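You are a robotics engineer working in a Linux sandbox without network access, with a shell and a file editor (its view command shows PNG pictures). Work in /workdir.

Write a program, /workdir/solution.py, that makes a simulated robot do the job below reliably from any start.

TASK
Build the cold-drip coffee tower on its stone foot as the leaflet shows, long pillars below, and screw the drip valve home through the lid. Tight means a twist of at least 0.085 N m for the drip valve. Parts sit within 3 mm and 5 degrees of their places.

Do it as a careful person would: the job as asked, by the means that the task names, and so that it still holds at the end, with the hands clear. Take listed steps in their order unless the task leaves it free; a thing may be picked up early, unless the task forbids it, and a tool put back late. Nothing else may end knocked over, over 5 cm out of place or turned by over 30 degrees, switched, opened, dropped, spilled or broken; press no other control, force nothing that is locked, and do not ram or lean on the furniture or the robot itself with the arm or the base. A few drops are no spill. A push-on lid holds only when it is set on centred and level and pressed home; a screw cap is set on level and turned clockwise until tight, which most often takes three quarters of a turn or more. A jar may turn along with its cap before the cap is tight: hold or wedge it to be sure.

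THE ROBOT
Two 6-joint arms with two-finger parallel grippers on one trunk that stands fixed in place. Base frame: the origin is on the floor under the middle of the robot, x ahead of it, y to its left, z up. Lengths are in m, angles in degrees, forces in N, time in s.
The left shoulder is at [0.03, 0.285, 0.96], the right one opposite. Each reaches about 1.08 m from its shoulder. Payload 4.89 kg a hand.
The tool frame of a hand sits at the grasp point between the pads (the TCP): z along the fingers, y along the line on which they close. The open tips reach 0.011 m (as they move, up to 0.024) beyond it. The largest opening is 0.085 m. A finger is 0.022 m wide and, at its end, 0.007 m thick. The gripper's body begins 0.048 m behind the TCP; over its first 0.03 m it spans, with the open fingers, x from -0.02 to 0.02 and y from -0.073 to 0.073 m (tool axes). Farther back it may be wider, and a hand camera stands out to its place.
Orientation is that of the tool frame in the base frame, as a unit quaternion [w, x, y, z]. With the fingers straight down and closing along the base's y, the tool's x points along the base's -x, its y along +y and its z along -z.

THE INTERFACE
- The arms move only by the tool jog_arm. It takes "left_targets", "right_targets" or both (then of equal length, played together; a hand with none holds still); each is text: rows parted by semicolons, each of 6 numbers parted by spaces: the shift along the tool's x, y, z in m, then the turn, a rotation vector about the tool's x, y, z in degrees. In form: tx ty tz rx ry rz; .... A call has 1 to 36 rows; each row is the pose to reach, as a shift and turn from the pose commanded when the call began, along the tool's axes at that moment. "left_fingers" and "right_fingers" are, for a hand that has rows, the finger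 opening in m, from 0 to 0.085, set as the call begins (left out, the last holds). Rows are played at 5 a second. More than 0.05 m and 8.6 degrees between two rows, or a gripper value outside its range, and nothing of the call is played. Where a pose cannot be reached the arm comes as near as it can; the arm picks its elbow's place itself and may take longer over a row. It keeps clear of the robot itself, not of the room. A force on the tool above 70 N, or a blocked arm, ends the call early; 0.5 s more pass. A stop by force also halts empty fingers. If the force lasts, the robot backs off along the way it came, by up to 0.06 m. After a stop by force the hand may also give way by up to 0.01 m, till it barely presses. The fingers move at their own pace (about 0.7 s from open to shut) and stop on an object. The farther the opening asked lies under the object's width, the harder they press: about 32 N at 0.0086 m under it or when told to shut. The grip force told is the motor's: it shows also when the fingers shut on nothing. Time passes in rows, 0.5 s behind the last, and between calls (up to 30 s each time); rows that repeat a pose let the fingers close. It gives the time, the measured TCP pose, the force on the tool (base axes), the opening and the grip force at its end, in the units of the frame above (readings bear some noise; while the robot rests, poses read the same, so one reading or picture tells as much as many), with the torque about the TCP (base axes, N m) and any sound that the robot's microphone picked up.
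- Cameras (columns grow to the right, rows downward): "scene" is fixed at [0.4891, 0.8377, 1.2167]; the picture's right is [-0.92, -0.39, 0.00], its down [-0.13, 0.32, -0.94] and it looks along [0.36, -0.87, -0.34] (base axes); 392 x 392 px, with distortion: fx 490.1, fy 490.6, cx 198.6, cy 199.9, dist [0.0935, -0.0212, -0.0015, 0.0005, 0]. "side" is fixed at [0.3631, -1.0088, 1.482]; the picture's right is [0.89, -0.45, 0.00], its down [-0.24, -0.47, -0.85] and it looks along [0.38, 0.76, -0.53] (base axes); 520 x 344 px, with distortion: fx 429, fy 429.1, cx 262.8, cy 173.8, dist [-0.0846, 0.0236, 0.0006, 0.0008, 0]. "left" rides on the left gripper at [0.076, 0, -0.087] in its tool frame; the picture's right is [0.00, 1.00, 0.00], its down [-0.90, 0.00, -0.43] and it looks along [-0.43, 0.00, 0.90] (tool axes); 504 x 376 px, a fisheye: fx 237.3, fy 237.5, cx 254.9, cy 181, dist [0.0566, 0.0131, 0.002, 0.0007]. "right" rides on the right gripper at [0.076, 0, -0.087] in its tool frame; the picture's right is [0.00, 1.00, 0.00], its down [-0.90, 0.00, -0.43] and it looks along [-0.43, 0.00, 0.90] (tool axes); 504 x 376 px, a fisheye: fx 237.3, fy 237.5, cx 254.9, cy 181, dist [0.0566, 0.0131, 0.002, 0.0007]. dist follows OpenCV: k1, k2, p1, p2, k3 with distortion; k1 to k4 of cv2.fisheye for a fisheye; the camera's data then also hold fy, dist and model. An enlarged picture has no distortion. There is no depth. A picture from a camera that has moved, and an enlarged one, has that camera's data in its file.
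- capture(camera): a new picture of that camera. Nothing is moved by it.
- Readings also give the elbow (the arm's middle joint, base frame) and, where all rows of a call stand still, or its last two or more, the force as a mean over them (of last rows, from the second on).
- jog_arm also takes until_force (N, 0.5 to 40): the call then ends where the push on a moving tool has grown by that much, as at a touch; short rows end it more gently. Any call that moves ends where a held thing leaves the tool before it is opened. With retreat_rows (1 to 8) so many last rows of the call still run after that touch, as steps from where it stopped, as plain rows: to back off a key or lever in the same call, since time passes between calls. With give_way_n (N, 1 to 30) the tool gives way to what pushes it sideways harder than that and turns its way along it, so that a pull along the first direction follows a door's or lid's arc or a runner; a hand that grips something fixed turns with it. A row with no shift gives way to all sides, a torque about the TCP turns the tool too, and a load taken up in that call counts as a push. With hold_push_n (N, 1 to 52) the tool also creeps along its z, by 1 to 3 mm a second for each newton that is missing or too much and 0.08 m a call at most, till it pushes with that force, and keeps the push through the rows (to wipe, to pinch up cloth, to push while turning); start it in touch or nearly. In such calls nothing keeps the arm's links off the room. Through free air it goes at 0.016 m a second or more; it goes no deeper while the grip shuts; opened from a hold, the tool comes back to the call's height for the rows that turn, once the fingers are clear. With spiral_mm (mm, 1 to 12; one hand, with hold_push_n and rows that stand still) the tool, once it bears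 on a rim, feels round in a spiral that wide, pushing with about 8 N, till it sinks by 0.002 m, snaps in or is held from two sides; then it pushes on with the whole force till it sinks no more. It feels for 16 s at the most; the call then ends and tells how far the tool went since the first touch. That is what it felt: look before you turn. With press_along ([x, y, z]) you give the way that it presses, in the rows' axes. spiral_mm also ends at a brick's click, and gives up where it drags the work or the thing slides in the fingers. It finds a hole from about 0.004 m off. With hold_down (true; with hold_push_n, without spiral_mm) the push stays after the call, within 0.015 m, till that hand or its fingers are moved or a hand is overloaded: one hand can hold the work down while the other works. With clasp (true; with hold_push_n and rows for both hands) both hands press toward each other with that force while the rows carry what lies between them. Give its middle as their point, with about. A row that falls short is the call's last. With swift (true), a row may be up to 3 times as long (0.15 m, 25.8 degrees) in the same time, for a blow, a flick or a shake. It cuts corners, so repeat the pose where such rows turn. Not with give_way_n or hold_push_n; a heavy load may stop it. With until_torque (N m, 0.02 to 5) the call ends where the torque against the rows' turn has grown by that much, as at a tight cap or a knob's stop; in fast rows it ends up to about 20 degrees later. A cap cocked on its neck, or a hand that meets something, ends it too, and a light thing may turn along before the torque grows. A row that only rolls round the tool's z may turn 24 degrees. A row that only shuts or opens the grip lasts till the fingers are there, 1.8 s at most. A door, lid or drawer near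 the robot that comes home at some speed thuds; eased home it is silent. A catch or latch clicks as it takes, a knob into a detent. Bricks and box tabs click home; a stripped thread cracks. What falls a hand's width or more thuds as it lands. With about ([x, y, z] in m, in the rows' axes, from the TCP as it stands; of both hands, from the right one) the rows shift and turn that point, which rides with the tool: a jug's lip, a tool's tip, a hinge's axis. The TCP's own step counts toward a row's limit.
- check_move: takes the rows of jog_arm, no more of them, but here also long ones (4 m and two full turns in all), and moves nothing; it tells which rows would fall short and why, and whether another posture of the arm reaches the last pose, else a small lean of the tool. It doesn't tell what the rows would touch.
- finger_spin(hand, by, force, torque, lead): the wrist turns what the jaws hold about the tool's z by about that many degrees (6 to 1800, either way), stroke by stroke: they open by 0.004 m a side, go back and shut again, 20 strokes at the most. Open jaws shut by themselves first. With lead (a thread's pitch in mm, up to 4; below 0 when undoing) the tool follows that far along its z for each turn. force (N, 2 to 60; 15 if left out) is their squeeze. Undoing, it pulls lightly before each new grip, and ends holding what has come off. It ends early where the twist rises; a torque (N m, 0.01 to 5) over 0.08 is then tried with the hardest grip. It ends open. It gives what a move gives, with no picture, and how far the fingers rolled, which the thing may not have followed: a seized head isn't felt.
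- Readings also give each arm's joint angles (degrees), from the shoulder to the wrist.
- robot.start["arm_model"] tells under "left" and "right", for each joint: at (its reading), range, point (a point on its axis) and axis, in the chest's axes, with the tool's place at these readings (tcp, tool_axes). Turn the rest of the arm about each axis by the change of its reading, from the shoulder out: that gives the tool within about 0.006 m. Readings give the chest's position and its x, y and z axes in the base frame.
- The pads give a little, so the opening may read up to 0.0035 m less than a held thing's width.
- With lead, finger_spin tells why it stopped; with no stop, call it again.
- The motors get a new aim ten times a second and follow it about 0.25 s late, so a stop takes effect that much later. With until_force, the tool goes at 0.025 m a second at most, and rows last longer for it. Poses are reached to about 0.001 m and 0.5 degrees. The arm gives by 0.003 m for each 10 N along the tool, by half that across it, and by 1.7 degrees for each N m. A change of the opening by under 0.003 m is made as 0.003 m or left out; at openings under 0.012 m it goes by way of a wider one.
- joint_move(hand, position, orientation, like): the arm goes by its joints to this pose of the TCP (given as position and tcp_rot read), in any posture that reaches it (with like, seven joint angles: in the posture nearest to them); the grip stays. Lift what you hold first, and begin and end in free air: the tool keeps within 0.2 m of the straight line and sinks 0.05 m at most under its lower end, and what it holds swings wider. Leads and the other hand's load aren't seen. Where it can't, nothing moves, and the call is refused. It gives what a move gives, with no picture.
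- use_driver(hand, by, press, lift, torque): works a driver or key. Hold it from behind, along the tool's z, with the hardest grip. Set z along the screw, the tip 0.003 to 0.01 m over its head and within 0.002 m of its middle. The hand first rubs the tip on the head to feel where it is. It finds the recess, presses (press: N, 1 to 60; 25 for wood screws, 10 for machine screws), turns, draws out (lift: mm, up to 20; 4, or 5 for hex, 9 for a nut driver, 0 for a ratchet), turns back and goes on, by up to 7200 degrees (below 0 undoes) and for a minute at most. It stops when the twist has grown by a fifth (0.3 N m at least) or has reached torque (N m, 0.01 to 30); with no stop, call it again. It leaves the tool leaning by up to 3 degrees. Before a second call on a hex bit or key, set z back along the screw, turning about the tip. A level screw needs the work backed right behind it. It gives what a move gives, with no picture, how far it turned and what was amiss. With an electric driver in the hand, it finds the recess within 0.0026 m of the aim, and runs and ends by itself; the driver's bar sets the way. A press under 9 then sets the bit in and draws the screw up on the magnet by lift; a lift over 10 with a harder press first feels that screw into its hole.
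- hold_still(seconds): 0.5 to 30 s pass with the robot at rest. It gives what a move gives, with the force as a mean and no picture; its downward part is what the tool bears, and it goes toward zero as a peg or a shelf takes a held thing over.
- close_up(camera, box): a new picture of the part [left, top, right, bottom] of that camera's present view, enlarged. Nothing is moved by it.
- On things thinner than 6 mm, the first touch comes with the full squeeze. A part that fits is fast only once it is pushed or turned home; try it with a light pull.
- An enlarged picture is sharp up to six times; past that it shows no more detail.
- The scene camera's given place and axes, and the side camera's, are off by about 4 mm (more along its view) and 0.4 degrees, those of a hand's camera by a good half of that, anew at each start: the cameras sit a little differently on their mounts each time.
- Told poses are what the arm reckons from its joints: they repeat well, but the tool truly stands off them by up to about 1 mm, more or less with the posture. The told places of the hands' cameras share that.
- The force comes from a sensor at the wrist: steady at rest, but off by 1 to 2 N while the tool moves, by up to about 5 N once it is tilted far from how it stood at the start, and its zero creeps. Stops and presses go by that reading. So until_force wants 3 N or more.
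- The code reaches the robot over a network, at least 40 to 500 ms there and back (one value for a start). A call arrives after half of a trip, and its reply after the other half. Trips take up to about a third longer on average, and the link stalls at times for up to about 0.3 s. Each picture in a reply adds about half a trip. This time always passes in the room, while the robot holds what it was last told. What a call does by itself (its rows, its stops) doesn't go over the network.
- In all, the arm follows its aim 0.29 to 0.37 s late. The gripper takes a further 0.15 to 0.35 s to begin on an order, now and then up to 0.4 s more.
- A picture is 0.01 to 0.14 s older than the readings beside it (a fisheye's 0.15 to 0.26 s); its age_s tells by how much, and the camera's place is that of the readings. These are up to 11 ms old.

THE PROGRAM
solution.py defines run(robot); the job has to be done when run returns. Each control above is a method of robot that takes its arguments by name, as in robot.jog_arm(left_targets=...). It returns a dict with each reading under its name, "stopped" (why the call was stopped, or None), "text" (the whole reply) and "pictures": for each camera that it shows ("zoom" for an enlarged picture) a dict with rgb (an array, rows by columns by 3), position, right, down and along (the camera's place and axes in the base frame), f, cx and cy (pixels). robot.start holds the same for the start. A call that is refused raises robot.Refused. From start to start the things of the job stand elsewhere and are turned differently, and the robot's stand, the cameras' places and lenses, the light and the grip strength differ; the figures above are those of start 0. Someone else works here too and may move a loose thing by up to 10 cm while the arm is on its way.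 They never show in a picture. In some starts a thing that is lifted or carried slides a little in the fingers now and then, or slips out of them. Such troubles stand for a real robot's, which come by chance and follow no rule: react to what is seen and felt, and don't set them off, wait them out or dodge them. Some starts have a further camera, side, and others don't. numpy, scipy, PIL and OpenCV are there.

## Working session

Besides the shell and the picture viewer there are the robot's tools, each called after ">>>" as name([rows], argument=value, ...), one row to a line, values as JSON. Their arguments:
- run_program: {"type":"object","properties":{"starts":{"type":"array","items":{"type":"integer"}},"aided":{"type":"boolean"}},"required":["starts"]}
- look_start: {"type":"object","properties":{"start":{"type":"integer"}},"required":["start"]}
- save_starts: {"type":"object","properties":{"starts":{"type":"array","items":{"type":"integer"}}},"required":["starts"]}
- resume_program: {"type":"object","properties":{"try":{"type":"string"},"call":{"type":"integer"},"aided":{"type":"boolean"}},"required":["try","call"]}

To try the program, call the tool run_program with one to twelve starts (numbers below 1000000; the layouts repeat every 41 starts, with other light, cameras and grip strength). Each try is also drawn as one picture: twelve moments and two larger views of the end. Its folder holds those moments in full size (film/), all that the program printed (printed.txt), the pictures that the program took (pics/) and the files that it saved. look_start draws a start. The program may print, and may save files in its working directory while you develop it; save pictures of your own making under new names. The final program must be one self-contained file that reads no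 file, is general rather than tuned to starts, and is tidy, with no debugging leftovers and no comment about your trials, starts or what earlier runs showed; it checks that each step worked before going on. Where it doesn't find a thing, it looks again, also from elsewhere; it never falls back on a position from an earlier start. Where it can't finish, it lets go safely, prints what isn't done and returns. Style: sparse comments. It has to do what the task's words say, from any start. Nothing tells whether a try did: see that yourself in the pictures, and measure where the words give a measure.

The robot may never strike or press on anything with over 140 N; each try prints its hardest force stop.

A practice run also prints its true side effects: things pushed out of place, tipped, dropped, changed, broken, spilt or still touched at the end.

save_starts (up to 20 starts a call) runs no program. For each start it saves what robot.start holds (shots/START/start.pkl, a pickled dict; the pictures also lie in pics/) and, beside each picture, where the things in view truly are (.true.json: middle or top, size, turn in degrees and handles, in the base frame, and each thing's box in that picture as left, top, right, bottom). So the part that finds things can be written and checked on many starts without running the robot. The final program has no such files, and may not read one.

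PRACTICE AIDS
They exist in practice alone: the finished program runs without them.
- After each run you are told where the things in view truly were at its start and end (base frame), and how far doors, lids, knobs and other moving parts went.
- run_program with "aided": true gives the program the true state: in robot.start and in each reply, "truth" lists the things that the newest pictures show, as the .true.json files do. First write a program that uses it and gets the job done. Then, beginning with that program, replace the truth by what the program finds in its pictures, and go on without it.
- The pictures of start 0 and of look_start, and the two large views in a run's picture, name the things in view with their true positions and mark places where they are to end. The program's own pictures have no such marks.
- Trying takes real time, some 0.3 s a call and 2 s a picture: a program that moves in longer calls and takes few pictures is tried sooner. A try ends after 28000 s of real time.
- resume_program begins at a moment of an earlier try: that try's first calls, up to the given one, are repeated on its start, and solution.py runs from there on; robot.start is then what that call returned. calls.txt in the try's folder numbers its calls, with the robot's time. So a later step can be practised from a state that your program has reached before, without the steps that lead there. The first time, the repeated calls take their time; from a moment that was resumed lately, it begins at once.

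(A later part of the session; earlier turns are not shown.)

```bash
cd /workdir; cat mk.sh; wc -l src/*.py dev/*.py; cat src/a_geom.py
```

```text
#!/bin/bash
# mk.sh [dev files...] : build solution.py
cd /workdir; cat src/[a-z]_*.py "$@" > solution.py; python3 -c "import solution"
   315 src/a_geom.py
   267 src/b_vision.py
   222 src/c_cell.py
   178 src/d_find.py
   288 src/e_build.py
   133 src/f_valve.py
     4 dev/blob.py
    17 dev/e1.py
     9 dev/e10.py
    11 dev/e11.py
    41 dev/e2.py
    34 dev/e3.py
    50 dev/e4.py
    52 dev/e5.py
    65 dev/e6.py
     9 dev/e7.py
    50 dev/e8.py
    15 dev/e9.py
    78 dev/explib.py
   109 dev/hooks.py
    15 dev/layouts.py
    25 dev/lib.py
     2 dev/q.py
     8 dev/r1.py
    56 dev/r2.py
    36 dev/r3.py
    22 dev/r4.py
    16 dev/s1.py
    12 dev/sheet.py
    68 dev/sim.py
    16 dev/t1.py
    17 dev/t2.py
    34 dev/t3.py
    25 dev/t4.py
     7 dev/t5.py
    21 dev/v2.py
    21 dev/v3.py
    15 dev/v4.py
    28 dev/x1.py
  2391 total
"""Builds the cold-drip coffee tower, guided by the two hand cameras and the wrist sensors."""
import functools
import itertools
import math

import cv2
import numpy as np
from scipy.sparse.csgraph import dijkstra
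from scipy.spatial.transform import Rotation

MM = 0.001
X, Y, UP = np.eye(3)
TABLE, BOARD = 0.740, 0.748
HANDS = ('left', 'right')
OTHER = {'left': 'right', 'right': 'left'}
SIDE = {'left': 1, 'right': -1}


class Trouble(Exception):
    """A step did not work."""


# ---------------------------------------------------------------- geometry

def norm(v):
    return float(np.linalg.norm(v))


def unit(v):
    return np.asarray(v, float) / (norm(v) + 1e-12)


def spin(vector):
    return Rotation.from_rotvec(vector).as_matrix()


def spin_of(R):
    return Rotation.from_matrix(R).as_rotvec()


def rot(axis, degrees):
    return spin(unit(axis) * math.radians(degrees))


def angle(a, b):
    return math.degrees(math.atan2(norm(np.cross(a, b)), float(np.dot(a, b))))


def swing(a, b):
    """The shortest turn that takes direction a to direction b."""
    axis = np.cross(a, b)
    return rot(axis if norm(axis) > 1e-9 else np.cross(a, X + 2 * Y), angle(a, b))


def heading(v):
    return math.degrees(math.atan2(v[1], v[0]))


def flat(v):
    return np.array([v[0], v[1], 0.0])


def pose(p=(0, 0, 0), R=np.eye(3)):
    T = np.eye(4)
    T[:3, :3], T[:3, 3] = R, p
    return T


def inverse(T):
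    return pose(-T[:3, :3].T @ T[:3, 3], T[:3, :3].T)


def apply(T, points):
    return points @ T[:3, :3].T + T[:3, 3]


def shifted(T, by):
    return pose(T[:3, 3] + by, T[:3, :3])


def turned(T, R, about):
    return pose(about + R @ (T[:3, 3] - about), R @ T[:3, :3])


def apart(A, B):
    """Distance and angle between two poses."""
    return norm(A[:3, 3] - B[:3, 3]), math.degrees(norm(spin_of(B[:3, :3] @ A[:3, :3].T)))


def blend(A, B, shares):
    vector = spin_of(B[:3, :3] @ A[:3, :3].T)
    return [pose(A[:3, 3] + (B - A)[:3, 3] * t, spin(vector * t) @ A[:3, :3]) for t in shares]


def between(A, B, step, degrees):
    """Evenly spaced poses after A, up to B."""
    far, turn = apart(A, B)
    n = max(1, math.ceil(max(far / step, turn / degrees) - 1e-6))
    return blend(A, B, np.arange(1, n + 1) / n)


def eased(A, B, step):
    """Poses after A, up to B, that start and end gently."""
    far, turn = apart(A, B)
    n = math.ceil(1.5 * max(far / step, turn / 5.5, 0.5))
    return blend(A, B, [t * t * (3 - 2 * t) for t in np.arange(1, n + 1) / n])


def facing(yaw, lean):
    """Tool axes: fingers down, leaning toward the heading yaw, with the camera behind them."""
    return rot(UP, yaw) @ rot(Y, -lean) @ np.diag([-1.0, 1.0, -1.0])


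# ---------------------------------------------------------------- the parts

class Shape:
    """A solid of revolution, in mm from the middle of its underside.

    solid: annular slabs (r0, r1, z0, z1), of which the first few are opaque;
    walls: lines of (r, z) that show an outline; rings: circular edges (r, z, weight);
    holes: such edges round each of the three peg holes.
    """

    def __init__(self, solid, walls, rings, holes=(), opaque=None):
        self.solid = np.array(solid, float) * MM
        self.opaque = self.solid[:opaque]
        self.radius, self.height = self.solid[:, 1].max(), self.solid[:, 3].max()
        self.holed = bool(holes)
        circles = [self.circle(*ring) for ring in rings]
        circles += [self.circle(*ring, centre=offset) for offset in HOLES for ring in holes]
        self.richness = sum(c[:, 6].sum() for c in circles)
        for line in map(np.array, walls):
            circles += [self.circle(*b, 0.8, faces=(b - a, c - b)) for a, b, c in zip(line, line[1:], line[2:])]
        self.rings = np.vstack(circles)
        self.walls = np.vstack([self.wall(*a, *b) for line in walls for a, b in zip(line, line[1:])])
        self.cloud = np.vstack([self.skin(*slab) for slab in self.solid])

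    @staticmethod
    def circle(r, z, weight, centre=0.0, faces=((1, 0), (-1, 0))):
        """Rows of point, direction, weight and two normals; it shows where just one of these faces the eye."""
        n = int(np.clip(2.2 * r, 16, 90))
        a = np.arange(n) * 2 * math.pi / n
        c, s, o = np.cos(a), np.sin(a), np.ones(n)
        normals = np.hstack([np.c_[dz * c, dz * s, -dr * o] for dr, dz in faces])
        return np.c_[np.c_[r * c, r * s, z * o] * MM + centre, -s, c, 0 * o, weight * o, normals]

    @staticmethod
    def wall(r0, z0, r1, z1):
        length = math.hypot(r1 - r0, z1 - z0)
        n = max(2, int(length / 2.5))
        t = (np.arange(n) + 0.5) / n
        slope = np.tile([(r1 - r0) / length, (z1 - z0) / length], (n, 1))
        return np.c_[(r0 + (r1 - r0) * t) * MM, (z0 + (z1 - z0) * t) * MM, slope]

    @staticmethod
    def skin(r0, r1, z0, z1):
        def spaced(a, b, gap):
            return np.linspace(a, b, math.ceil((b - a) / gap) + 1)
        profile = [(r1, z) for z in spaced(z0, z1, 6 * MM)] + [(r, z1) for r in spaced(r0, r1, 9 * MM)[:-1]]
        return np.array([(r * math.cos(a), r * math.sin(a), z) for r, z in profile
                         for a in np.linspace(0, 2 * math.pi, max(6, int(r / MM)), endpoint=False)])

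    def distance(self, points):
        r, z = np.hypot(points[:, 0], points[:, 1])[:, None], points[:, 2:]
        r0, r1, z0, z1 = self.solid.T
        dr, dz = np.maximum(np.where(r0 > 0, r0, -1) - r, r - r1), np.maximum(z0 - z, z - z1)
        return (np.hypot(np.maximum(dr, 0), np.maximum(dz, 0)) + np.minimum(np.maximum(dr, dz), 0)).min(1)

    def hides(self, points, eye, grow):
        """Which of the points the solid hides from the eye, all in its own frame."""
        if not len(self.opaque):
            return np.zeros(len(points), bool)
        r0, r1, z0, z1 = (self.opaque + np.array([-1, 1, -1, 1]) * grow).T
        ray = eye - points
        rise = np.where(np.abs(ray[:, 2:]) < 1e-9, 1e-9, ray[:, 2:])
        ta, tb = (z0 - points[:, 2:]) / rise, (z1 - points[:, 2:]) / rise
        near, far = np.maximum(np.minimum(ta, tb), 0), np.minimum(np.maximum(ta, tb), 1)
        a = (ray[:, :2] ** 2).sum(1)[:, None] + 1e-12
        b = (ray[:, :2] * points[:, :2]).sum(1)[:, None]
        c = (points[:, :2] ** 2).sum(1)[:, None]
        least, first, last = ((a * t + 2 * b) * t + c for t in (np.minimum(np.maximum(-b / a, near), far), near, far))
        return ((near < far) & (least < r1 ** 2) & (np.maximum(first, last) > np.maximum(r0, 0) ** 2)).any(1)

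    def edges(self, eye):
        """Points, directions and weights of the edges as seen from the eye."""
        r, z, dr, dz = self.walls.T
        cosine = (r + dr / dz * (eye[2] - z)) / (math.hypot(eye[0], eye[1]) + 1e-9)
        sight = eye - self.rings[:, :3]
        found = [self.rings[(sight * self.rings[:, 7:10]).sum(1) * (sight * self.rings[:, 10:]).sum(1) <= 0, :7]]
        for sign in (1, -1):
            a = math.atan2(eye[1], eye[0]) + sign * np.arccos(np.clip(cosine, -1, 1))
            c, s = np.cos(a), np.sin(a)
            found.append(np.c_[r * c, r * s, z, dr * c, dr * s, dz, np.ones_like(r)][np.abs(cosine) < 0.97])
        found = np.vstack(found)
        return found[:, :3], found[:, 3:6], found[:, 6]


def pillar(n):
    return Shape([(0, 4.5, 0, n), (0, 6, 1.5, n - 1.5), (0, 9.1, 8.5, n - 8.5)],
                 [[(6, 1.5), (6, 8.5)], [(9.1, 8.5), (9.1, n - 8.5)], [(6, n - 8.5), (6, n - 1.5)]],
                 [(4.5, 0, 1), (6, 1.5, 0.7), (9.2, 8.5, 1), (9.2, 14.5, 1.5),
                  (9.2, n - 14.5, 1.5), (9.2, n - 8.5, 1), (6, n - 1.5, 0.7), (4.5, n, 1)])


PEG = 8.5 * MM
HOLES = [rot(UP, a) @ X * 62 * MM for a in (0, 120, 240)]
SHAPES = {
    'foot': Shape([(0, 82, 0, 20), (37.3, 82, 20, 23), (37.3, 81, 23, 24)], [[(82, 1), (82, 23)]],
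                  [(82, 23, 0.8), (82, 1, 0.2), (37.3, 24, 1), (37.2, 20.2, 0.5)],
                  holes=[(6.35, 24, 1.5), (9.5, 24, 1.5)]),
    'shelf': Shape([(28.5, 78, 0, 17), (28.5, 77, 17, 18)], [[(78, 1), (78, 17)]],
                   [(78, 17.1, 0.8), (77, 18, 0.4), (77.8, 0.5, 0.5), (28.5, 18, 1), (28.5, 0, 0.6)],
                   holes=[(6.4, 18, 2)]),
    'long pillar': pillar(127),
    'short pillar': pillar(92),
    'carafe': Shape([(0, 36, 0, 46), (27, 34, 46, 53), (23, 30, 53, 60), (22, 26, 60, 66), (22, 24.8, 66, 86.3)],
                    [[(33.9, 0), (35.9, 2), (35.9, 44.5), (24.8, 66)], [(24.8, 66), (24.8, 86)]],
                    [(24.8, 86.3, 1), (22, 86.3, 1), (33, 4.7, 0.5)], opaque=0),
    'beaker': Shape([(27.8, 32.4, 36.6, 39.5), (0, 27.8, 0, 4), (25, 27.8, 4, 76.2)],
                    [[(25.8, 0), (27.8, 2), (27.8, 36)], [(27.8, 40), (27.8, 76)]],
                    [(27.8, 76.2, 1), (25, 76.2, 0.8), (32.4, 39.5, 1), (32.4, 36.6, 0.7), (27.8, 39.5, 0.7),
                     (25.1, 4.6, 0.4), (3, 4.8, 0.7)], opaque=1),
    'filter': Shape([(0, 23.5, 0, 3), (0, 2.5, 3, 74), (0, 7.5, 74, 88), (0, 5.5, 88, 90)],
                    [[(2.5, 5), (2.5, 74)], [(7.5, 74), (7.5, 88)]],
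                    [(23.5, 3, 1), (23.5, 0, 0.5), (7.5, 74, 1.5), (7.5, 88, 1), (5.5, 90, 0.7)]),
    'globe': Shape([(9, 10.6, 4.6, 20), (0, 27.7, 0, 16), (30, 38, 16, 21), (34, 42, 21, 27), (39, 45, 27, 50),
                    (36, 42, 50, 57), (32, 38, 57, 63), (27, 33, 63, 67), (25.3, 28.2, 67, 82.2)],
                   [[(25.7, 0), (27.7, 2), (27.7, 15)], [(28.2, 70), (28.2, 82)], [(10.6, 5), (10.6, 20)],
                    [(33, 16), (42, 25), (45.2, 39.5), (42.6, 53.5), (35, 65), (28.2, 70)]],
                   [(28.2, 82.2, 1), (25.3, 82.2, 0.8), (10.6, 20.2, 1.5), (9.2, 20.2, 0.7), (10.6, 4.6, 0.7),
                    (25, 19, 0.6), (25.1, 4.7, 0.3)], opaque=1),
    'lid': Shape([(0, 24.8, 0, 7.5), (0, 29, 7.5, 14), (0, 27.5, 14, 15.5), (5, 12.5, 15.5, 26)],
                 [[(24.8, 2), (24.8, 7.5)], [(29, 7.5), (29, 14)], [(12.5, 15.5), (12.5, 26)]],
                 [(29, 14, 1), (27.5, 15.5, 0.5), (29, 7.6, 0.7), (12.5, 15.5, 1), (12.5, 26, 1), (3.5, 24.2, 1),
                  (5.5, 26.3, 1), (23.5, 0.3, 0.4)]),
    'valve': Shape([(0, 3, 0, 97.3), (0, 12.2, 97.3, 109), (0, 11, 109, 110)],
                   [[(3, 4), (3, 97)], [(12.4, 97.3), (12.4, 109)]],
                   [(12.2, 97.3, 1.5), (12.2, 109, 1), (11, 110, 0.5)]),
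}
GLASS = ('carafe', 'beaker', 'globe')


class Part:
    def __init__(self, kind, T, sunk=0.0):
        self.kind, self.shape, self.T = kind, SHAPES[kind], T
        self.sunk = sunk                # height up to which a holder covers it
        self.hand = self.grip = None    # who holds it, and its pose in that tool's frame
        self.width = 0.0                # the opening at which it is held

    @property
    def base(self):
        return self.T[:3, 3]

    @property
    def axis(self):
        return self.T[:3, 2]

    @property
    def middle(self):
        return self.at(self.shape.height / 2)

    def at(self, height):
        return self.base + self.axis * height

    def moved(self, T):
        return Part(self.kind, T, self.sunk)


# ---------------------------------------------------------------- the arms

def tip(width):
    """How far the finger tips reach beyond the TCP."""
    return -0.033 + math.sqrt(0.057 ** 2 - (width / 2 - 0.006) ** 2)


@functools.lru_cache(64)
def hand_boxes(width):
    """Middles and half sizes of boxes that hold the hand, in the tool frame; the camera comes last."""
    y, z = width / 2 / MM, tip(width) / MM
    finger = [(-11, 11, y, y + 7.5, z - 37.5, z), (-7.5, 7.5, y + 7, y + 13, z - 45, z - 7),
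              (-14, 14, y - 1, y + 30, z - 60, z - 38), (-19, 19, 0, max(y + 28, 50), -72, z - 52)]
    boxes = finger + [(a, b, -d, -c, e, f) for a, b, c, d, e, f in finger]
    boxes += [(-19, 19, -64, 64, -103, -62), (-19, 19, -22, 22, -70, -48), (-54, 36, -30, 30, -200, -88),
              (62, 100, -15, 15, -118, -82)]
    boxes = np.array(boxes, float).reshape(-1, 3, 2) * MM
    return boxes.mean(2), (boxes[..., 1] - boxes[..., 0]) / 2


JOINT_RANGE = np.array([[-170, -95, 2, -66, 15, -175], [170, 112, 164, 273, 165, 175]])


def shoulder_of(hand):
    return np.array([0.06, 0.42 * SIDE[hand], 0.96])


def posture(hand, T):
    """The arm at a tool pose: (degrees to the nearest joint limit, points from the elbow to the hand)."""
    side, z = -SIDE[hand], T[:3, 2]
    shoulder = shoulder_of(hand)
    wrist = T[:3, 3] - 0.242 * z - shoulder
    pan = math.atan2(wrist[1], wrist[0]) - math.asin(side * 0.134 / max(norm(wrist[:2]), 0.135))
    ahead, across = np.array([math.cos(pan), math.sin(pan), 0]), np.array([-math.sin(pan), math.cos(pan), 0])
    link = unit(np.cross(z, across))
    knuckle = wrist - 0.1 * link
    u, v = knuckle @ ahead, knuckle[2]
    cosine = (u * u + v * v - 0.425 ** 2 - 0.392 ** 2) / (2 * 0.425 * 0.392)
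    if abs(cosine) > 1:
        return -1.0, None
    elbow = math.acos(cosine)
    lift = math.atan2(u, v) - math.atan2(0.392 * math.sin(elbow), 0.425 + 0.392 * cosine)
    joints = np.degrees([side * pan, lift, elbow, lift + elbow + math.pi / 2 - math.atan2(link @ ahead, link[2]),
                         math.acos(np.clip(side * z @ across, -1, 1)),
                         side * math.atan2(np.cross(-link, T[:3, 0]) @ z, -link @ T[:3, 0])])
    chain = [0.425 * (math.sin(lift) * ahead + math.cos(lift) * UP), u * ahead + v * UP, knuckle, wrist, wrist + 0.08 * z]
    return min((joints - JOINT_RANGE[0]).min(), (JOINT_RANGE[1] - joints).min()), shoulder + np.array(chain)
```

```bash
cd /workdir; cat src/b_vision.py src/c_cell.py
```

```text
# ---------------------------------------------------------------- seeing

ORIENTATIONS = 12
COLOUR = np.array([[0.577, 0.577, 0.577], [1.4, 0, -1.4], [-0.8, 1.6, -0.8]], np.float32)


def told_pose(picture):
    return pose(picture['position'], np.array([picture[k] for k in ('right', 'down', 'along')]).T)


class View:
    """A picture of a hand camera. mount corrects the camera's place; hands is {hand: (tool pose, opening)}."""

    def __init__(self, picture, hand, mount, hands):
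        self.hand, self.hands = hand, hands
        self.told = told_pose(picture)
        self.T = self.told @ mount
        self.focal = np.array([picture['f'], picture.get('fy', picture['f'])])
        self.centre = np.array([picture['cx'], picture['cy']])
        self.lens = picture['dist'] if picture.get('model') == 'fisheye' else None
        self.rgb = np.asarray(picture['rgb'])
        self.size = np.array(self.rgb.shape[1::-1])
        self.image = cv2.transform(np.log(self.rgb.astype(np.float32) + 25), COLOUR)
        self.maps = {}

    @property
    def eye(self):
        return self.T[:3, 3]

    def project(self, points):
        q = (points - self.eye) @ self.T[:3, :3]
        xy = q[:, :2] / np.maximum(q[:, 2:], 1e-3)
        if self.lens is not None:
            r = np.hypot(xy[:, :1], xy[:, 1:]) + 1e-9
            t = np.arctan(r)
            xy = xy / r * t * np.polyval([*self.lens[::-1], 1], t * t)
        return xy * self.focal + self.centre

    def scale(self, point):
        """Pixels per metre at the point."""
        return self.focal[0] / norm(point - self.eye)

    def shows(self, point):
        pixel = self.project(point[None])[0]
        return norm(point - self.eye) < 0.48 and (pixel > 0).all() and (pixel < self.size).all()

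    def behind_hands(self, points):
        hidden = np.zeros(len(points), bool)
        for hand, (T, width) in self.hands.items():
            middle, half = (b[:-1] if hand == self.hand else b for b in hand_boxes(width))
            start = apply(inverse(T), points)[:, None]
            ray = apply(inverse(T), self.eye) - start + 1e-9
            ta, tb = (middle - half - MM - start) / ray, (middle + half + MM - start) / ray
            hidden |= (np.maximum(np.minimum(ta, tb).max(2), 0) < np.minimum(np.maximum(ta, tb).min(2), 1)).any(1)
        return hidden

    def edges(self, part, scene=(), border=4):
        """The part's visible edge points: places, pixels, pixel normals, pixels per metre of shift, weights."""
        eye = apply(inverse(part.T), self.eye)
        points, along, weight = part.shape.edges(eye)
        keep = ~part.shape.hides(points, eye, -0.35 * MM) & (points[:, 2] >= part.sunk)
        points, along, weight = apply(part.T, points[keep]), along[keep] @ part.T[:3, :3].T, weight[keep]
        pixels = self.project(points)
        keep = (pixels > border).all(1) & (pixels < self.size - 1 - border).all(1)
        if self.lens is not None:
            keep &= np.hypot(*(pixels - self.centre).T) < 1.15 * self.focal[0]
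        if keep.any():
            keep &= ~self.behind_hands(points)
            sight = unit(part.middle - self.eye)
            for other in scene:
                bulk = sum(math.hypot(p.shape.radius, p.shape.height / 2) for p in (part, other))
                if other is not part and norm(np.cross(other.middle - self.eye, sight)) < bulk:
                    back = inverse(other.T)
                    keep &= ~other.shape.hides(apply(back, points), apply(back, self.eye), 0.2 * MM)
        points, along, weight, pixels = points[keep], along[keep], weight[keep], pixels[keep]
        slope = np.stack([self.project(points + 1e-4 * e) - pixels for e in np.eye(3)], 2) / 1e-4
        tangent = np.einsum('nij,nj->ni', slope, along)
        length = np.hypot(*tangent.T) + 1e-9
        weight = weight * np.clip(length / self.scale(part.middle), 0.2, 1)
        return points, pixels, tangent[:, ::-1] * [-1, 1] / length[:, None], slope, weight

    @staticmethod
    def gradients(image, blur):
        """Colour gradients, and the level under which they count as grain."""
        image = cv2.GaussianBlur(image, (0, 0), blur)
        gx, gy = cv2.Sobel(image, -1, 1, 0, scale=1 / 8), cv2.Sobel(image, -1, 0, 1, scale=1 / 8)
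        grain = np.percentile((gx ** 2 + gy ** 2).sum(2)[::3, ::3], 35)
        return gx, gy, 5 * grain + (0.012 / blur) ** 2

    def edge_map(self, shrink):
        """Per orientation, how much more edge there is at a pixel than round about it."""
        if shrink not in self.maps:
            image = cv2.resize(self.image, None, fx=1 / shrink, fy=1 / shrink, interpolation=cv2.INTER_AREA)
            gx, gy, grain = self.gradients(image, 0.7)
            xx, xy, yy = (cv2.GaussianBlur(m.sum(2), (0, 0), 0.6) for m in (gx * gx, gx * gy, gy * gy))
            layers = []
            for a in np.arange(ORIENTATIONS) * math.pi / ORIENTATIONS:
                c, s = math.cos(a), math.sin(a)
                across = c * c * xx + 2 * c * s * xy + s * s * yy
                beside = [cv2.warpAffine(across, np.float32([[1, 0, k * c], [0, 1, k * s]]), across.shape[::-1],
                                         borderMode=cv2.BORDER_REPLICATE) for k in (-1, 1)]
                ridge = across / (across + 6 * (xx + yy - across) + grain) * (across >= np.maximum(*beside))
                ridge = cv2.GaussianBlur(cv2.dilate(ridge, np.ones((3, 3), np.uint8)), (0, 0), 0.8)
                layers.append(ridge - cv2.blur(ridge, (13, 13)))
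            self.maps[shrink] = np.array(layers, np.float32)
        return self.maps[shrink]

    def tint(self, points):
        """How much greener than the wood round about the picture is at the points, from 0 to 1."""
        if 'tint' not in self.maps:
            red, green = np.log(self.rgb[..., :2].astype(np.float32) + 25).transpose(2, 0, 1)
            green = cv2.blur(green - red, (15, 15))
            self.maps['tint'] = np.clip((green - np.median(green)) / 0.12, 0, 1)
        u, v = self.project(points).clip(0, self.size - 1).astype(int).T
        return self.maps['tint'][v, u]

    def crossings(self, pixels, normals, reach):
        """Offsets and strengths of the picture's edges along each normal."""
        if 'fine' not in self.maps:
            self.maps['fine'] = self.gradients(self.image, 0.7 if self.lens is not None else 1.2)
        gx, gy, grain = self.maps['fine']
        steps = np.arange(-reach - 1, reach + 2)
        line = pixels[:, None] + steps[:, None] * normals[:, None]
        tangents = (normals[:, ::-1] * [-1, 1])[:, None]
        gx, gy = (sum(cv2.remap(g, (line + k * tangents).astype(np.float32), None, cv2.INTER_LINEAR)
                      for k in (-1.5, 0, 1.5)) / 3 for g in (gx, gy))
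        nx, ny = normals[:, :1, None], normals[:, 1:, None]
        across, along = ((gx * nx + gy * ny) ** 2).sum(2), ((gx * ny - gy * nx) ** 2).sum(2)
        before, here, after = (np.sqrt(a) for a in (across[:, :-2], across[:, 1:-1], across[:, 2:]))
        strength = (across / (across + 6 * along + grain))[:, 1:-1] * ((here > before) & (here >= after))
        return steps[1:-1] + np.clip((after - before) / (2 * (2 * here - before - after) + 1e-9), -0.5, 0.5), strength


def shift_scores(views, part, shifts, scene=(), grain=1.0 * MM, most=150):
    """How well the part's edges show in the views when it is shifted by each of shifts."""
    total, count = np.zeros(len(shifts)), 0.0
    for view in views:
        _, pixels, normals, slope, weight = view.edges(part, scene)
        if len(pixels) < 8:
            continue
        shrink = max(1, round(view.scale(part.middle) * grain))
        layers = view.edge_map(shrink)
        some = slice(None, None, math.ceil(len(pixels) / most))
        layer = np.rint(np.arctan2(normals[some, 1], normals[some, 0]) / math.pi * ORIENTATIONS).astype(int) % ORIENTATIONS
        at = ((pixels[some, :, None] + 0.5 + slope[some] @ shifts.T) / shrink).astype(int)
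        seen = layers[layer[:, None], at[:, 1].clip(0, layers.shape[1] - 1), at[:, 0].clip(0, layers.shape[2] - 1)]
        total += weight[some] @ seen * some.step
        count += weight.sum()
    return total / (count + 0.5 * part.shape.richness)


def lattice(reach, step, rise=0.0):
    def ticks(r):
        return np.arange(-round(r / step), round(r / step) + 1) * step
    return np.array(list(itertools.product(ticks(reach), ticks(reach), ticks(rise))))


def best_shift(views, part, poses, shifts, scene=(), grain=1.0 * MM):
    """The best score and pose among the poses, each moved by each of shifts."""
    scene = [other for other in scene if other is not part]
    scores = np.array([shift_scores(views, part.moved(T), shifts, scene, grain) for T in poses])
    k, j = np.unravel_index(scores.argmax(), scores.shape)
    return scores[k, j], shifted(poses[k], shifts[j])


def candidates(views, probe, area, scene=(), poses=None, keep=4):
    """The best-scoring places for a part over an area (x0, x1, y0, y1), as (score, pose), best first."""
    shifts, found = lattice(0.024, 0.002), []
    for x, y in itertools.product(np.arange(area[0], area[1] + 0.024, 0.05), np.arange(area[2], area[3] + 0.024, 0.05)):
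        near = [view for view in views if view.shows(np.array([x, y, probe.middle[2]]))]
        for T in poses or [probe.T]:
            T = shifted(T, flat([x, y] - probe.moved(T).middle[:2]))
            scores = shift_scores(near, probe.moved(T), shifts, scene)
            if probe.kind in GLASS and near:
                scores += 0.08 * np.mean([view.tint(probe.moved(T).middle + shifts) for view in near], axis=0)
            for _ in range(2):
                k = scores.argmax()
                found.append((scores[k], shifted(T, shifts[k])))
                scores[np.linalg.norm(shifts - shifts[k], axis=1) < 0.012] = -1
    best = []
    for score, T in sorted(found, key=lambda f: -f[0]):
        part = probe.moved(T)
        if all(norm(part.middle - probe.moved(B).middle) > 0.012 for _, B in best) and not overlaps(part, scene):
            best.append((score, T))
            if len(best) == keep:
                break
    return best


def overlaps(part, scene):
    """Whether the part's place is taken by one of the scene."""
    for other in scene:
        if other is not part and norm(flat(other.middle - part.middle)) < 0.2:
            if norm(flat(other.middle - part.middle)) < 0.9 * max(other.shape.radius, part.shape.radius):
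                return True
            if other.shape.distance(apply(inverse(other.T) @ part.T, part.shape.cloud)).min() < -5 * MM:
                return True
    return False


def leanings(part, most, step):
    """Poses of the part resting on an edge of its underside, tipped every way by up to most degrees."""
    poses = [pose(flat(part.middle) + UP * (TABLE + BOARD) / 2, swing(part.axis, UP) @ part.T[:3, :3])]
    rim = part.shape.solid[part.shape.solid[:, 2] == 0, 1].max()
    for k in range(1, round(most / step) + 1):
        for way in np.arange(6 * k) * 60 / k:
            T = turned(poses[0], rot(rot(UP, way) @ X, k * step), part.moved(poses[0]).middle)
            T[2, 3] = TABLE + 2 * MM + rim * math.sin(math.radians(k * step))
            poses.append(T)
    return poses


def slack(side, up, tilt, yaw=0.1):
    """Spread of a pose about the base's axes, from mm and degrees."""
    return np.array([side * MM, side * MM, up * MM, *np.radians([tilt, tilt, yaw])])


def fit(views, spreads, scene=(), start=1.2 * MM, wobble=0.5 * MM, mounts=False):
    """Moves parts ({part: spread of its pose}) until their edges lie on those of the views.

    Each view may be off by wobble; with mounts, all share an error of the camera's mount, too.
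    Returns for each part the share of its edges that were found.
    """
    parts, first = list(spreads), {p: p.T for p in spreads}
    scene = list({*scene, *parts})
    cameras = [view.T for view in views]
    spread = [*spreads.values()] + [np.array([wobble] * 3 + [wobble / 0.4] * 3)] * len(views)
    spread.append(np.array([2.5 * MM] * 3 + [math.radians(0.3)] * 3) * (1 if mounts else 1e-4))
    prior, state = 1 / np.concatenate(spread) ** 2, np.zeros(6 * len(spread))
    for blur in np.geomspace(start, 0.2 * MM, 4):
        blocks = []
        for (i, part), (j, view) in itertools.product(enumerate(parts), enumerate(views, len(parts))):
            points, pixels, normals, slope, weight = view.edges(part, scene)
            if len(points) < 5:
                continue
            g = np.einsum('ni,nij->nj', normals, slope)
            rows = np.zeros((len(points), len(state)))
            rows[:, 6 * i:6 * i + 6] = np.c_[g, np.cross(points - part.middle, g)]
            rows[:, 6 * j:6 * j + 6] = rows[:, -6:] = -np.c_[g @ view.T[:3, :3], np.cross(points - view.eye, g) @ view.T[:3, :3]]
            scale = view.scale(part.middle)
            sigma = max(0.7, blur * scale)
            blocks.append((part, rows, weight, sigma, scale, *view.crossings(pixels, normals, math.ceil(3 * sigma) + 1)))
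        step, found, whole = np.zeros_like(state), {}, {}
        for _ in range(8):
            H, pull = np.diag(prior), -prior * state
            found, whole = dict.fromkeys(parts, 0.0), dict.fromkeys(parts, 10.0)
            for part, rows, weight, sigma, scale, offsets, strength in blocks:
                likely = strength ** 2 * np.exp(-0.5 * ((offsets - (rows @ step)[:, None]) / sigma) ** 2)
                mass = likely.sum(1)
                trust = weight * mass / (mass + 0.1)
                found[part] += trust.sum()
                whole[part] += weight.sum()
                trust = trust / (4 * (0.4 ** 2 + (0.25 * MM * scale) ** 2))
                H += rows.T @ (rows * trust[:, None])
                pull += rows.T @ (trust * (likely * offsets).sum(1) / (mass + 1e-9))
            step = np.linalg.solve(H, pull)
        state += step
        moves = state.reshape(-1, 6)
        for part, move in zip(parts, moves):
            part.T = shifted(turned(first[part], spin(move[3:]), part.moved(first[part]).middle), move[:3])
        for view, T, move in zip(views, cameras, moves[len(parts):] + moves[-1]):
            view.T = T @ pose(move[:3], spin(move[3:]))
    for view, T in zip(views, cameras):
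        view.T = T @ pose(moves[-1, :3], spin(moves[-1, 3:]))
    return {part: found[part] / whole[part] for part in parts}


# ---------------------------------------------------------------- moving and looking

CLUTTER = 0.87      # nothing loose on the table stands higher
CAMERA = np.array([0.076, 0, -0.087])
CAMERA_AXES = rot(Y, -25.6) @ rot(UP, 90)
CUBE = np.array(list(itertools.product((-1, 0, 1), repeat=3)), float)


class Slipped(Trouble):
    """A held part left the fingers."""


def shortest_way(nodes, open_way):
    """The poses after the first on a short way to the second. Legs are tested only once they are needed."""
    places = np.array([T[:3, 3] for T in nodes])
    cost, checked = np.linalg.norm(places[:, None] - places, axis=2) + 0.05, set()
    for _ in range(600):
        before = dijkstra(cost, indices=1, return_predecessors=True)[1]
        if before[0] < 0:
            break
        way = [0]
        while way[-1] != 1:
            way.append(before[way[-1]])
        for i, j in zip(way, way[1:]):
            if (i, j) not in checked and not open_way(nodes[i], nodes[j]):
                cost[i, j] = cost[j, i] = np.inf
                break
            checked.add((i, j))
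        else:
            return [nodes[k] for k in way[1:]]
    return None


class Cell:
    """The robot, and what it knows of the things round it."""

    def __init__(self, robot):
        self.robot, self.reading = robot, dict(robot.start)
        self.mount = {hand: np.eye(4) for hand in HANDS}
        self.parts = []
        self.fixtures = np.zeros((0, 3))
        self.lens = {hand: robot.start['pictures'][hand] for hand in HANDS}

    def tool(self, hand):
        w, x, y, z = self.reading[hand + '_tcp_rot']
        return pose(self.reading[hand + '_position'], Rotation.from_quat([x, y, z, w]).as_matrix())

    def width(self, hand):
        return float(np.clip(self.reading[hand + '_grip_width'], 0, 0.085))

    def force(self, hand):
        return np.array(self.reading[hand + '_ft_force'], float)

    def torque(self, hand):
        return np.array(self.reading[hand + '_wrist_torque'], float)

    def held(self, hand):
        return next((part for part in self.parts if part.hand == hand), None)

    def call(self, name, **arguments):
        try:
            reply = getattr(self.robot, name)(**arguments)
        except self.robot.Refused as refusal:
            raise Trouble(f'{name} was refused: {refusal}')
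        self.reading.update(reply)
        for part in self.parts:
            if part.hand:
                part.T = self.tool(part.hand) @ part.grip
        return reply

    def play(self, hand, poses, fingers=None, **options):
        """One call through the poses, reckoned from the measured pose. Returns why it stopped early, or None."""
        steps = [inverse(self.tool(hand)) @ T for T in poses]
        options[hand + '_targets'] = ';'.join(
            ' '.join(f'{v:.5f}' for v in (*S[:3, 3], *np.degrees(spin_of(S[:3, :3])))) for S in steps)
        if fingers is not None:
            options[hand + '_fingers'] = round(float(np.clip(fingers, 0, 0.085)), 4)
        stopped = self.call('jog_arm', **options)['stopped']
        part = self.held(hand)
        if part and self.width(hand) < part.width - 6 * MM:
            part.hand = None
            raise Slipped(f'the {part.kind} slipped out of the fingers')
        return stopped

    def follow(self, hand, rows, fingers=None, **options):
        """Plays rows(), anew whenever a pad merely lost its touch. Returns why it stopped for good, or None."""
        for _ in range(6):
            poses, stopped = rows(), None
            for k in range(0, len(poses), 36):
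                stopped = stopped or self.play(hand, poses[k:k + 36], fingers, **options)
            if not stopped or 'left the tool' not in stopped:
                break
        return stopped

    def move(self, hand, *stops, step=0.03, fingers=None):
        """Straight lines through free air."""
        for stop in stops:
            stopped = self.follow(hand, lambda: eased(self.tool(hand), stop, step) + [stop] * (stop is stops[-1]), fingers)
            if stopped:
                raise Trouble(f'the {hand} arm was stopped: {stopped}')

    def feel(self, hand, goal, limit, step=2 * MM):
        """Goes toward goal until the push on the tool has grown by limit. True if it touched."""
        return bool(self.follow(hand, lambda: between(self.tool(hand), goal, step, 2) + [goal], until_force=limit))

    def rest(self, hand, fingers=None, rows=3):
        self.follow(hand, lambda: [self.tool(hand)] * rows, fingers)

    def cloud(self, parts):
        return np.vstack([self.fixtures, *(apply(part.T, part.shape.cloud) for part in parts)])

    @staticmethod
    def arm_cloud(hand, T, width):
        middle, half = hand_boxes(width)
        points = [apply(T, (middle[:, None] + half[:, None] * CUBE).reshape(-1, 3))]
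        chain = posture(hand, T)[1]
        if chain is not None:
            ball = 0.06 * CUBE / np.maximum(np.linalg.norm(CUBE, axis=1, keepdims=True), 1)
            points += [a + (b - a) * t + ball for a, b in zip(chain, chain[1:])
                       for t in np.linspace(0, 1, 2 + int(norm(b - a) / 0.06))]
        return np.vstack(points)

    def obstacles(self, hand, without=None):
        """Points on everything that this arm must keep off, the other arm included."""
        other = OTHER[hand]
        return np.vstack([self.cloud(part for part in self.parts if part.hand != hand and part is not without),
                          self.arm_cloud(other, self.tool(other), self.width(other))])

    @staticmethod
    def lowest(T, width, load=None):
        middle, half = hand_boxes(width)
        low = (apply(T, middle)[:, 2] - half @ np.abs(T[2, :3])).min()
        return min(low, apply(T @ load.grip, load.shape.cloud[::5])[:, 2].min()) if load else low

    @staticmethod
    def clearance(hand, T, width, cloud, load=None, room=8):
        """The least gap, up to 4 cm, between the cloud and the arm with its load; -1 out of reach."""
        spare, chain = posture(hand, T)
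        if chain is None or spare < room:
            return -1.0
        gap = 0.04
        local = apply(inverse(T), cloud)
        near = local[(np.abs(local - [0.023, 0, -0.09]) < [0.117, 0.115, 0.155]).all(1)]
        if len(near):
            middle, half = hand_boxes(width)
            out = np.abs(near[:, None] - middle) - half
            gap = min(gap, math.sqrt((np.maximum(out, 0) ** 2).sum(2).min()) or out.max(2).min())
        high = cloud[cloud[:, 2] > chain[:, 2].min() - 0.11]
        if len(high):
            for a, b, radius in zip(chain, chain[1:], (0.065, 0.062, 0.06, 0.052)):
                along = np.clip((high - a) @ (b - a) / norm(b - a) ** 2, 0, 1)[:, None]
                gap = min(gap, math.sqrt(((high - a - along * (b - a)) ** 2).sum(1).min()) - radius)
        if load:
            local = apply(inverse(load.grip), local)
            size = np.array([load.shape.radius, load.shape.radius, load.shape.height / 2])
            near = local[(np.abs(local - size * UP) < size + 0.04).all(1)]
            if len(near):
                gap = min(gap, load.shape.distance(near).min())
        return gap

    def route(self, hand, A, B, width, cloud, load=None):
        """Stops from A to B that keep well clear of the cloud and above the clutter; None if there are none."""
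        ends = [(E[:3, 3], self.clearance(hand, E, width, cloud, load, 0), self.lowest(E, width, load)) for E in (A, B)]
        room = min(12, posture(hand, A)[0] - 2, posture(hand, B)[0] - 2)

        def free(T):
            floor = min(CLUTTER, *(low - 4 * MM + 1.2 * norm(flat(T[:3, 3] - p)) for p, _, low in ends))
            need = min(0.02, *(gap - 2 * MM + 0.15 * max(0, norm(T[:3, 3] - p) - 0.06) for p, gap, _ in ends))
            return self.lowest(T, width, load) >= floor and self.clearance(hand, T, width, cloud, load, room) >= need

        def open_way(P, Q):
            poses = between(P, Q, 0.015, 4)[:-1]
            return all(map(free, poses[len(poses) // 2::3] + poses))

        if open_way(A, B):
            return [B]
        nodes = [A, B]
        for pulls in (((0, 0), (0.04, 0), (0.1, 0), (0.2, 0)), ((0, 0.06), (0, 0.13), (0, 0.22), (0.06, 0.1), (0.15, 0.2))):
            for E, rise, (inward, back) in itertools.product((A, B), (0.03, 0.06, 0.1, 0.14, 0.19, 0.25, 0.32), pulls):
                T = shifted(E, UP * rise + unit(flat(shoulder_of(hand) - E[:3, 3])) * inward - unit(flat(E[:3, 2])) * back)
                if T[2, 3] < 1.35 and free(T):
                    nodes.append(T)
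            stops = shortest_way(nodes, open_way)
            if stops:
                return stops
        return None

    def travel(self, hand, goal, fingers=None):
        width = self.width(hand) if fingers is None else max(fingers, self.width(hand))
        stops = self.route(hand, self.tool(hand), goal, width, self.obstacles(hand), self.held(hand))
        if stops is None:
            raise Trouble(f'the {hand} arm finds no free way')
        self.move(hand, *stops[:-1])
        self.move(hand, stops[-1], fingers=fingers)

    def as_view(self, picture, hand):
        return View(picture, hand, self.mount[hand], {h: (self.tool(h), self.width(h)) for h in HANDS})

    def wide(self, hand):
        return self.as_view(self.call('capture', camera=hand)['pictures'][hand], hand)

    def zoom(self, hand, points, margin=0.012):
        """An enlarged picture of the points."""
        view = View(self.lens[hand], hand, np.eye(4), {})
        view.T = self.tool(hand) @ pose(CAMERA, CAMERA_AXES) @ self.mount[hand]
        pixels = view.project(points)
        low, high = pixels.min(0).clip(0, view.size), pixels.max(0).clip(0, view.size)
        half = max(36, (high - low).max() / 2 + margin * view.scale(points.mean(0)))
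        if half > 140:
            return self.wide(hand)
        middle = ((low + high) / 2).clip(half, view.size - half)
        box = [round(float(v), 1) for v in (*(middle - half), *(middle + half))]
        return self.as_view(self.call('close_up', camera=hand, box=box)['pictures']['zoom'], hand)

    @staticmethod
    def viewpoint(target, yaw, elevation, distance):
        """The tool pose whose camera sees the target along the heading yaw, a little clear of the fingers."""
        R = facing(yaw, 90 - elevation - 22)
        sight = rot(UP, yaw) @ rot(Y, elevation) @ X
        return pose(target - sight * distance - R @ CAMERA, R)
```

```bash
cd /workdir; cat src/d_find.py
```

```text
# ---------------------------------------------------------------- finding the parts

WORK_AREA = (0.62, 1.10, -0.62, 0.56)
SURVEY = {'left': ((0.68, 0.40, -5), (0.86, 0.36, -5), (0.85, 0.10, -15), (0.68, 0.12, -10)),
          'right': ((0.68, -0.44, 5), (0.87, -0.46, 5), (0.86, -0.22, 10), (0.68, -0.17, 10))}
# kind: how many, and how deep they stand in a holder
KIT = {'shelf': (2, 0), 'long pillar': (3, 9.5 * MM), 'short pillar': (3, 9.5 * MM), 'valve': (1, 26 * MM),
       'beaker': (1, 0), 'carafe': (1, 0), 'globe': (1, 0), 'filter': (1, 0), 'lid': (1, 0)}
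TIPPY = ('globe', 'filter', 'lid')
SEEN = 0.33         # the share of its edges that a part shows at least where it truly is


def parking(hand):
    return pose([0.5, 0.5 * SIDE[hand], 1.1], facing(0, 15))


class Finder(Cell):
    """Finds the foot and the loose parts, and finds them again when they have moved."""

    def __init__(self, robot):
        super().__init__(robot)
        self.foot = None
        self.built = []

    def park(self, hand):
        self.travel(hand, parking(hand))

    def free_at(self, hand, T, cloud):
        return self.lowest(T, 0.085) > CLUTTER and self.clearance(hand, T, 0.085, cloud, room=14) > 0.025

    def sweep(self, nudge=0.0):
        """Wide pictures of the whole work area."""
        views = []
        for hand in HANDS:
            self.park(OTHER[hand])
            cloud = self.obstacles(hand)
            for x, y, yaw in SURVEY[hand]:
                stands = (pose([x - back - nudge, y + nudge, 1.0 + rise], facing(yaw, 19))
                          for back, rise in ((0, 0), (0.04, 0.05), (0.1, 0.1), (0.2, 0.12)))
                stand = next((T for T in stands if self.free_at(hand, T, cloud)), None)
                if stand is not None:
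                    self.travel(hand, stand, fingers=0.085)
                    views.append(self.wide(hand))
        return views

    def take_stock(self):
        for nudge in (0, 0.05):
            views = self.sweep(nudge)
            if self.find_foot(views):
                break
        else:
            raise Trouble('the foot was not found')
        for view in views:
            view.T = view.told @ self.mount[view.hand]
        for kind, (count, sunk) in KIT.items():
            probe = Part(kind, pose([0, 0, BOARD - 3 * MM * (kind in TIPPY)]), sunk)
            for _, T in candidates(views, probe, WORK_AREA, self.parts, keep=4 * count):
                part = probe.moved(T)
                if len(self.of(kind)) < count and not overlaps(part, self.parts):
                    self.refine(part, [view for view in views if view.shows(part.middle)])
                    self.parts.append(part)

    def of(self, kind):
        return [part for part in self.parts if part.kind == kind]

    def find_foot(self, views):
        """Finds the foot, and by it how the hand cameras truly sit on their mounts."""
        foot = Part('foot', pose([0, 0, TABLE]))
        for _, foot.T in candidates([view for view in views if view.hand == 'left'], foot, WORK_AREA, keep=2):
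            self.parts, self.fixtures = [foot], leaflet(foot.base)
            if all(self.calibrate(hand, foot) for hand in HANDS[::-1]):
                self.foot = foot
                return True
        self.parts = []
        return False

    def calibrate(self, hand, foot):
        self.park(OTHER[hand])
        ahead, views = heading(foot.base - shoulder_of(hand)), []
        cloud = self.obstacles(hand)
        for turn, elevation in ((45, 35), (10, 68), (-10, 48), (-50, 40)):
            stands = (self.viewpoint(foot.middle, ahead + SIDE[hand] * turn, elevation, d) for d in np.arange(0.22, 0.4, 0.02))
            stand = next((T for T in stands if self.free_at(hand, shifted(T, -0.02 * UP), cloud)), None)
            if stand is not None:
                self.travel(hand, stand)
                views.append(self.zoom(hand, apply(foot.T, foot.shape.cloud), 0.016))
        if len(views) < 3:
            return False
        for start in (7 * MM, 3 * MM):
            fit(views, {foot: slack(10, 0.1, 0.05)}, start=start, wobble=0.3 * MM, mounts=True)
        spins = [turned(foot.T, rot(UP, a), foot.base) for a in range(-60, 60, 2)]
        foot.T = best_shift(views, foot, spins, lattice(0, MM))[1]
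        for start in (2 * MM, 1 * MM):
            share = fit(views, {foot: slack(5, 0.1, 0.05, 3)}, start=start, wobble=0.4 * MM, mounts=True)[foot]
        if share > SEEN:
            self.mount[hand] = inverse(views[0].told) @ views[0].T
        return share > SEEN

    def refine(self, part, views, reach=6 * MM):
        """Fits a roughly placed loose part to the views. Returns the share of its edges that show."""
        if part.kind in TIPPY:
            poses, shifts = leanings(part, 24, 6), lattice(reach + part.shape.height / 6, 2 * MM, 4 * MM)
            spread = slack(4, 4, 6)
        elif part.shape.holed:
            poses = [turned(part.T, rot(UP, a), part.base) for a in range(-60, 60, 3)]
            shifts, spread = lattice(reach, 1.5 * MM), slack(4, 1, 1.5, 4)
        else:
            poses, shifts, spread = [part.T], lattice(reach, MM), slack(4, 1, 1.5)
        part.T = best_shift(views, part, poses, shifts, self.parts)[1]
        return fit(views, {part: spread}, self.parts, start=2 * MM)[part]

    def openness(self, eye, part):
        points = apply(part.T, part.shape.cloud[::max(1, len(part.shape.cloud) // 40)])
        hidden = np.zeros(len(points), bool)
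        for other in self.parts:
            if other is not part:
                hidden |= other.shape.hides(apply(inverse(other.T), points), apply(inverse(other.T), eye), 2 * MM)
        return 1 - hidden.mean()

    def circle_round(self, hand, part, count, distances):
        """Moves the camera to count open viewpoints of the part, as far apart as may be, yielding at each."""
        cloud, ahead, stands = self.obstacles(hand), heading(part.base - shoulder_of(hand)), []
        for turn, elevation in itertools.product(range(-75, 76, 15), (35, 45, 55)):
            for distance in distances:
                T = self.viewpoint(part.middle, ahead + turn, elevation, distance)
                if self.free_at(hand, T, cloud):
                    eye = apply(T, CAMERA)
                    stands.append((self.openness(eye, part) - distance - abs(turn) / 400, unit(eye - part.middle), T))
                    break
        taken = []
        while stands and len(taken) < count:
            best = max(range(len(stands)), key=lambda k: stands[k][0] + min([50] + [angle(stands[k][1], s) for s in taken]) / 60)
            _, sight, T = stands.pop(best)
            taken.append(sight)
            self.travel(hand, T, fingers=0.085)
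            yield

    def inspect(self, hand, part):
        """Looks closely at a loose part from two sides. True if it is there."""
        points = apply(part.T, part.shape.cloud)
        views = [self.zoom(hand, points, 0.025) for _ in self.circle_round(hand, part, 2, (0.2, 0.24, 0.28, 0.34))]
        before = part.T
        if views and self.refine(part, views) > SEEN:
            return True
        part.T = before
        return False

    def nearer_hand(self, point):
        return 'left' if point[1] > self.foot.base[1] else 'right'

    def search(self, part):
        """Finds a loose part that is not where it was: first round that place, then all over the table."""
        others = [other for other in self.parts if other is not part]
        x, y = part.middle[:2]
        for stage in range(3):
            if stage == 0:
                hand, area = self.nearer_hand(part.base), (x - 0.12, x + 0.12, y - 0.12, y + 0.12)
                self.park(OTHER[hand])
                views = [self.wide(hand) for _ in self.circle_round(hand, part, 3, (0.26, 0.3, 0.36))]
            else:
                views, area = self.sweep(0.05 * stage - 0.05), WORK_AREA
            probe = Part(part.kind, pose([0, 0, BOARD - 3 * MM * (not part.sunk)]), part.sunk)
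            for _, part.T in candidates(views, probe, area, others, keep=2):
                self.refine(part, [view for view in views if view.shows(part.middle)])
                hand = self.nearer_hand(part.base)
                self.park(OTHER[hand])
                if self.inspect(hand, part):
                    return
        self.parts.remove(part)
        raise Trouble(f'the {part.kind} was not found')


def leaflet(foot):
    """Points on the leaflet, which leans back behind the foot."""
    return np.array([foot + [0.235 + 0.75 * z, y, z]
                     for y in np.arange(-0.26, 0.261, 0.02) for z in np.arange(0, 0.281, 0.02)])
```

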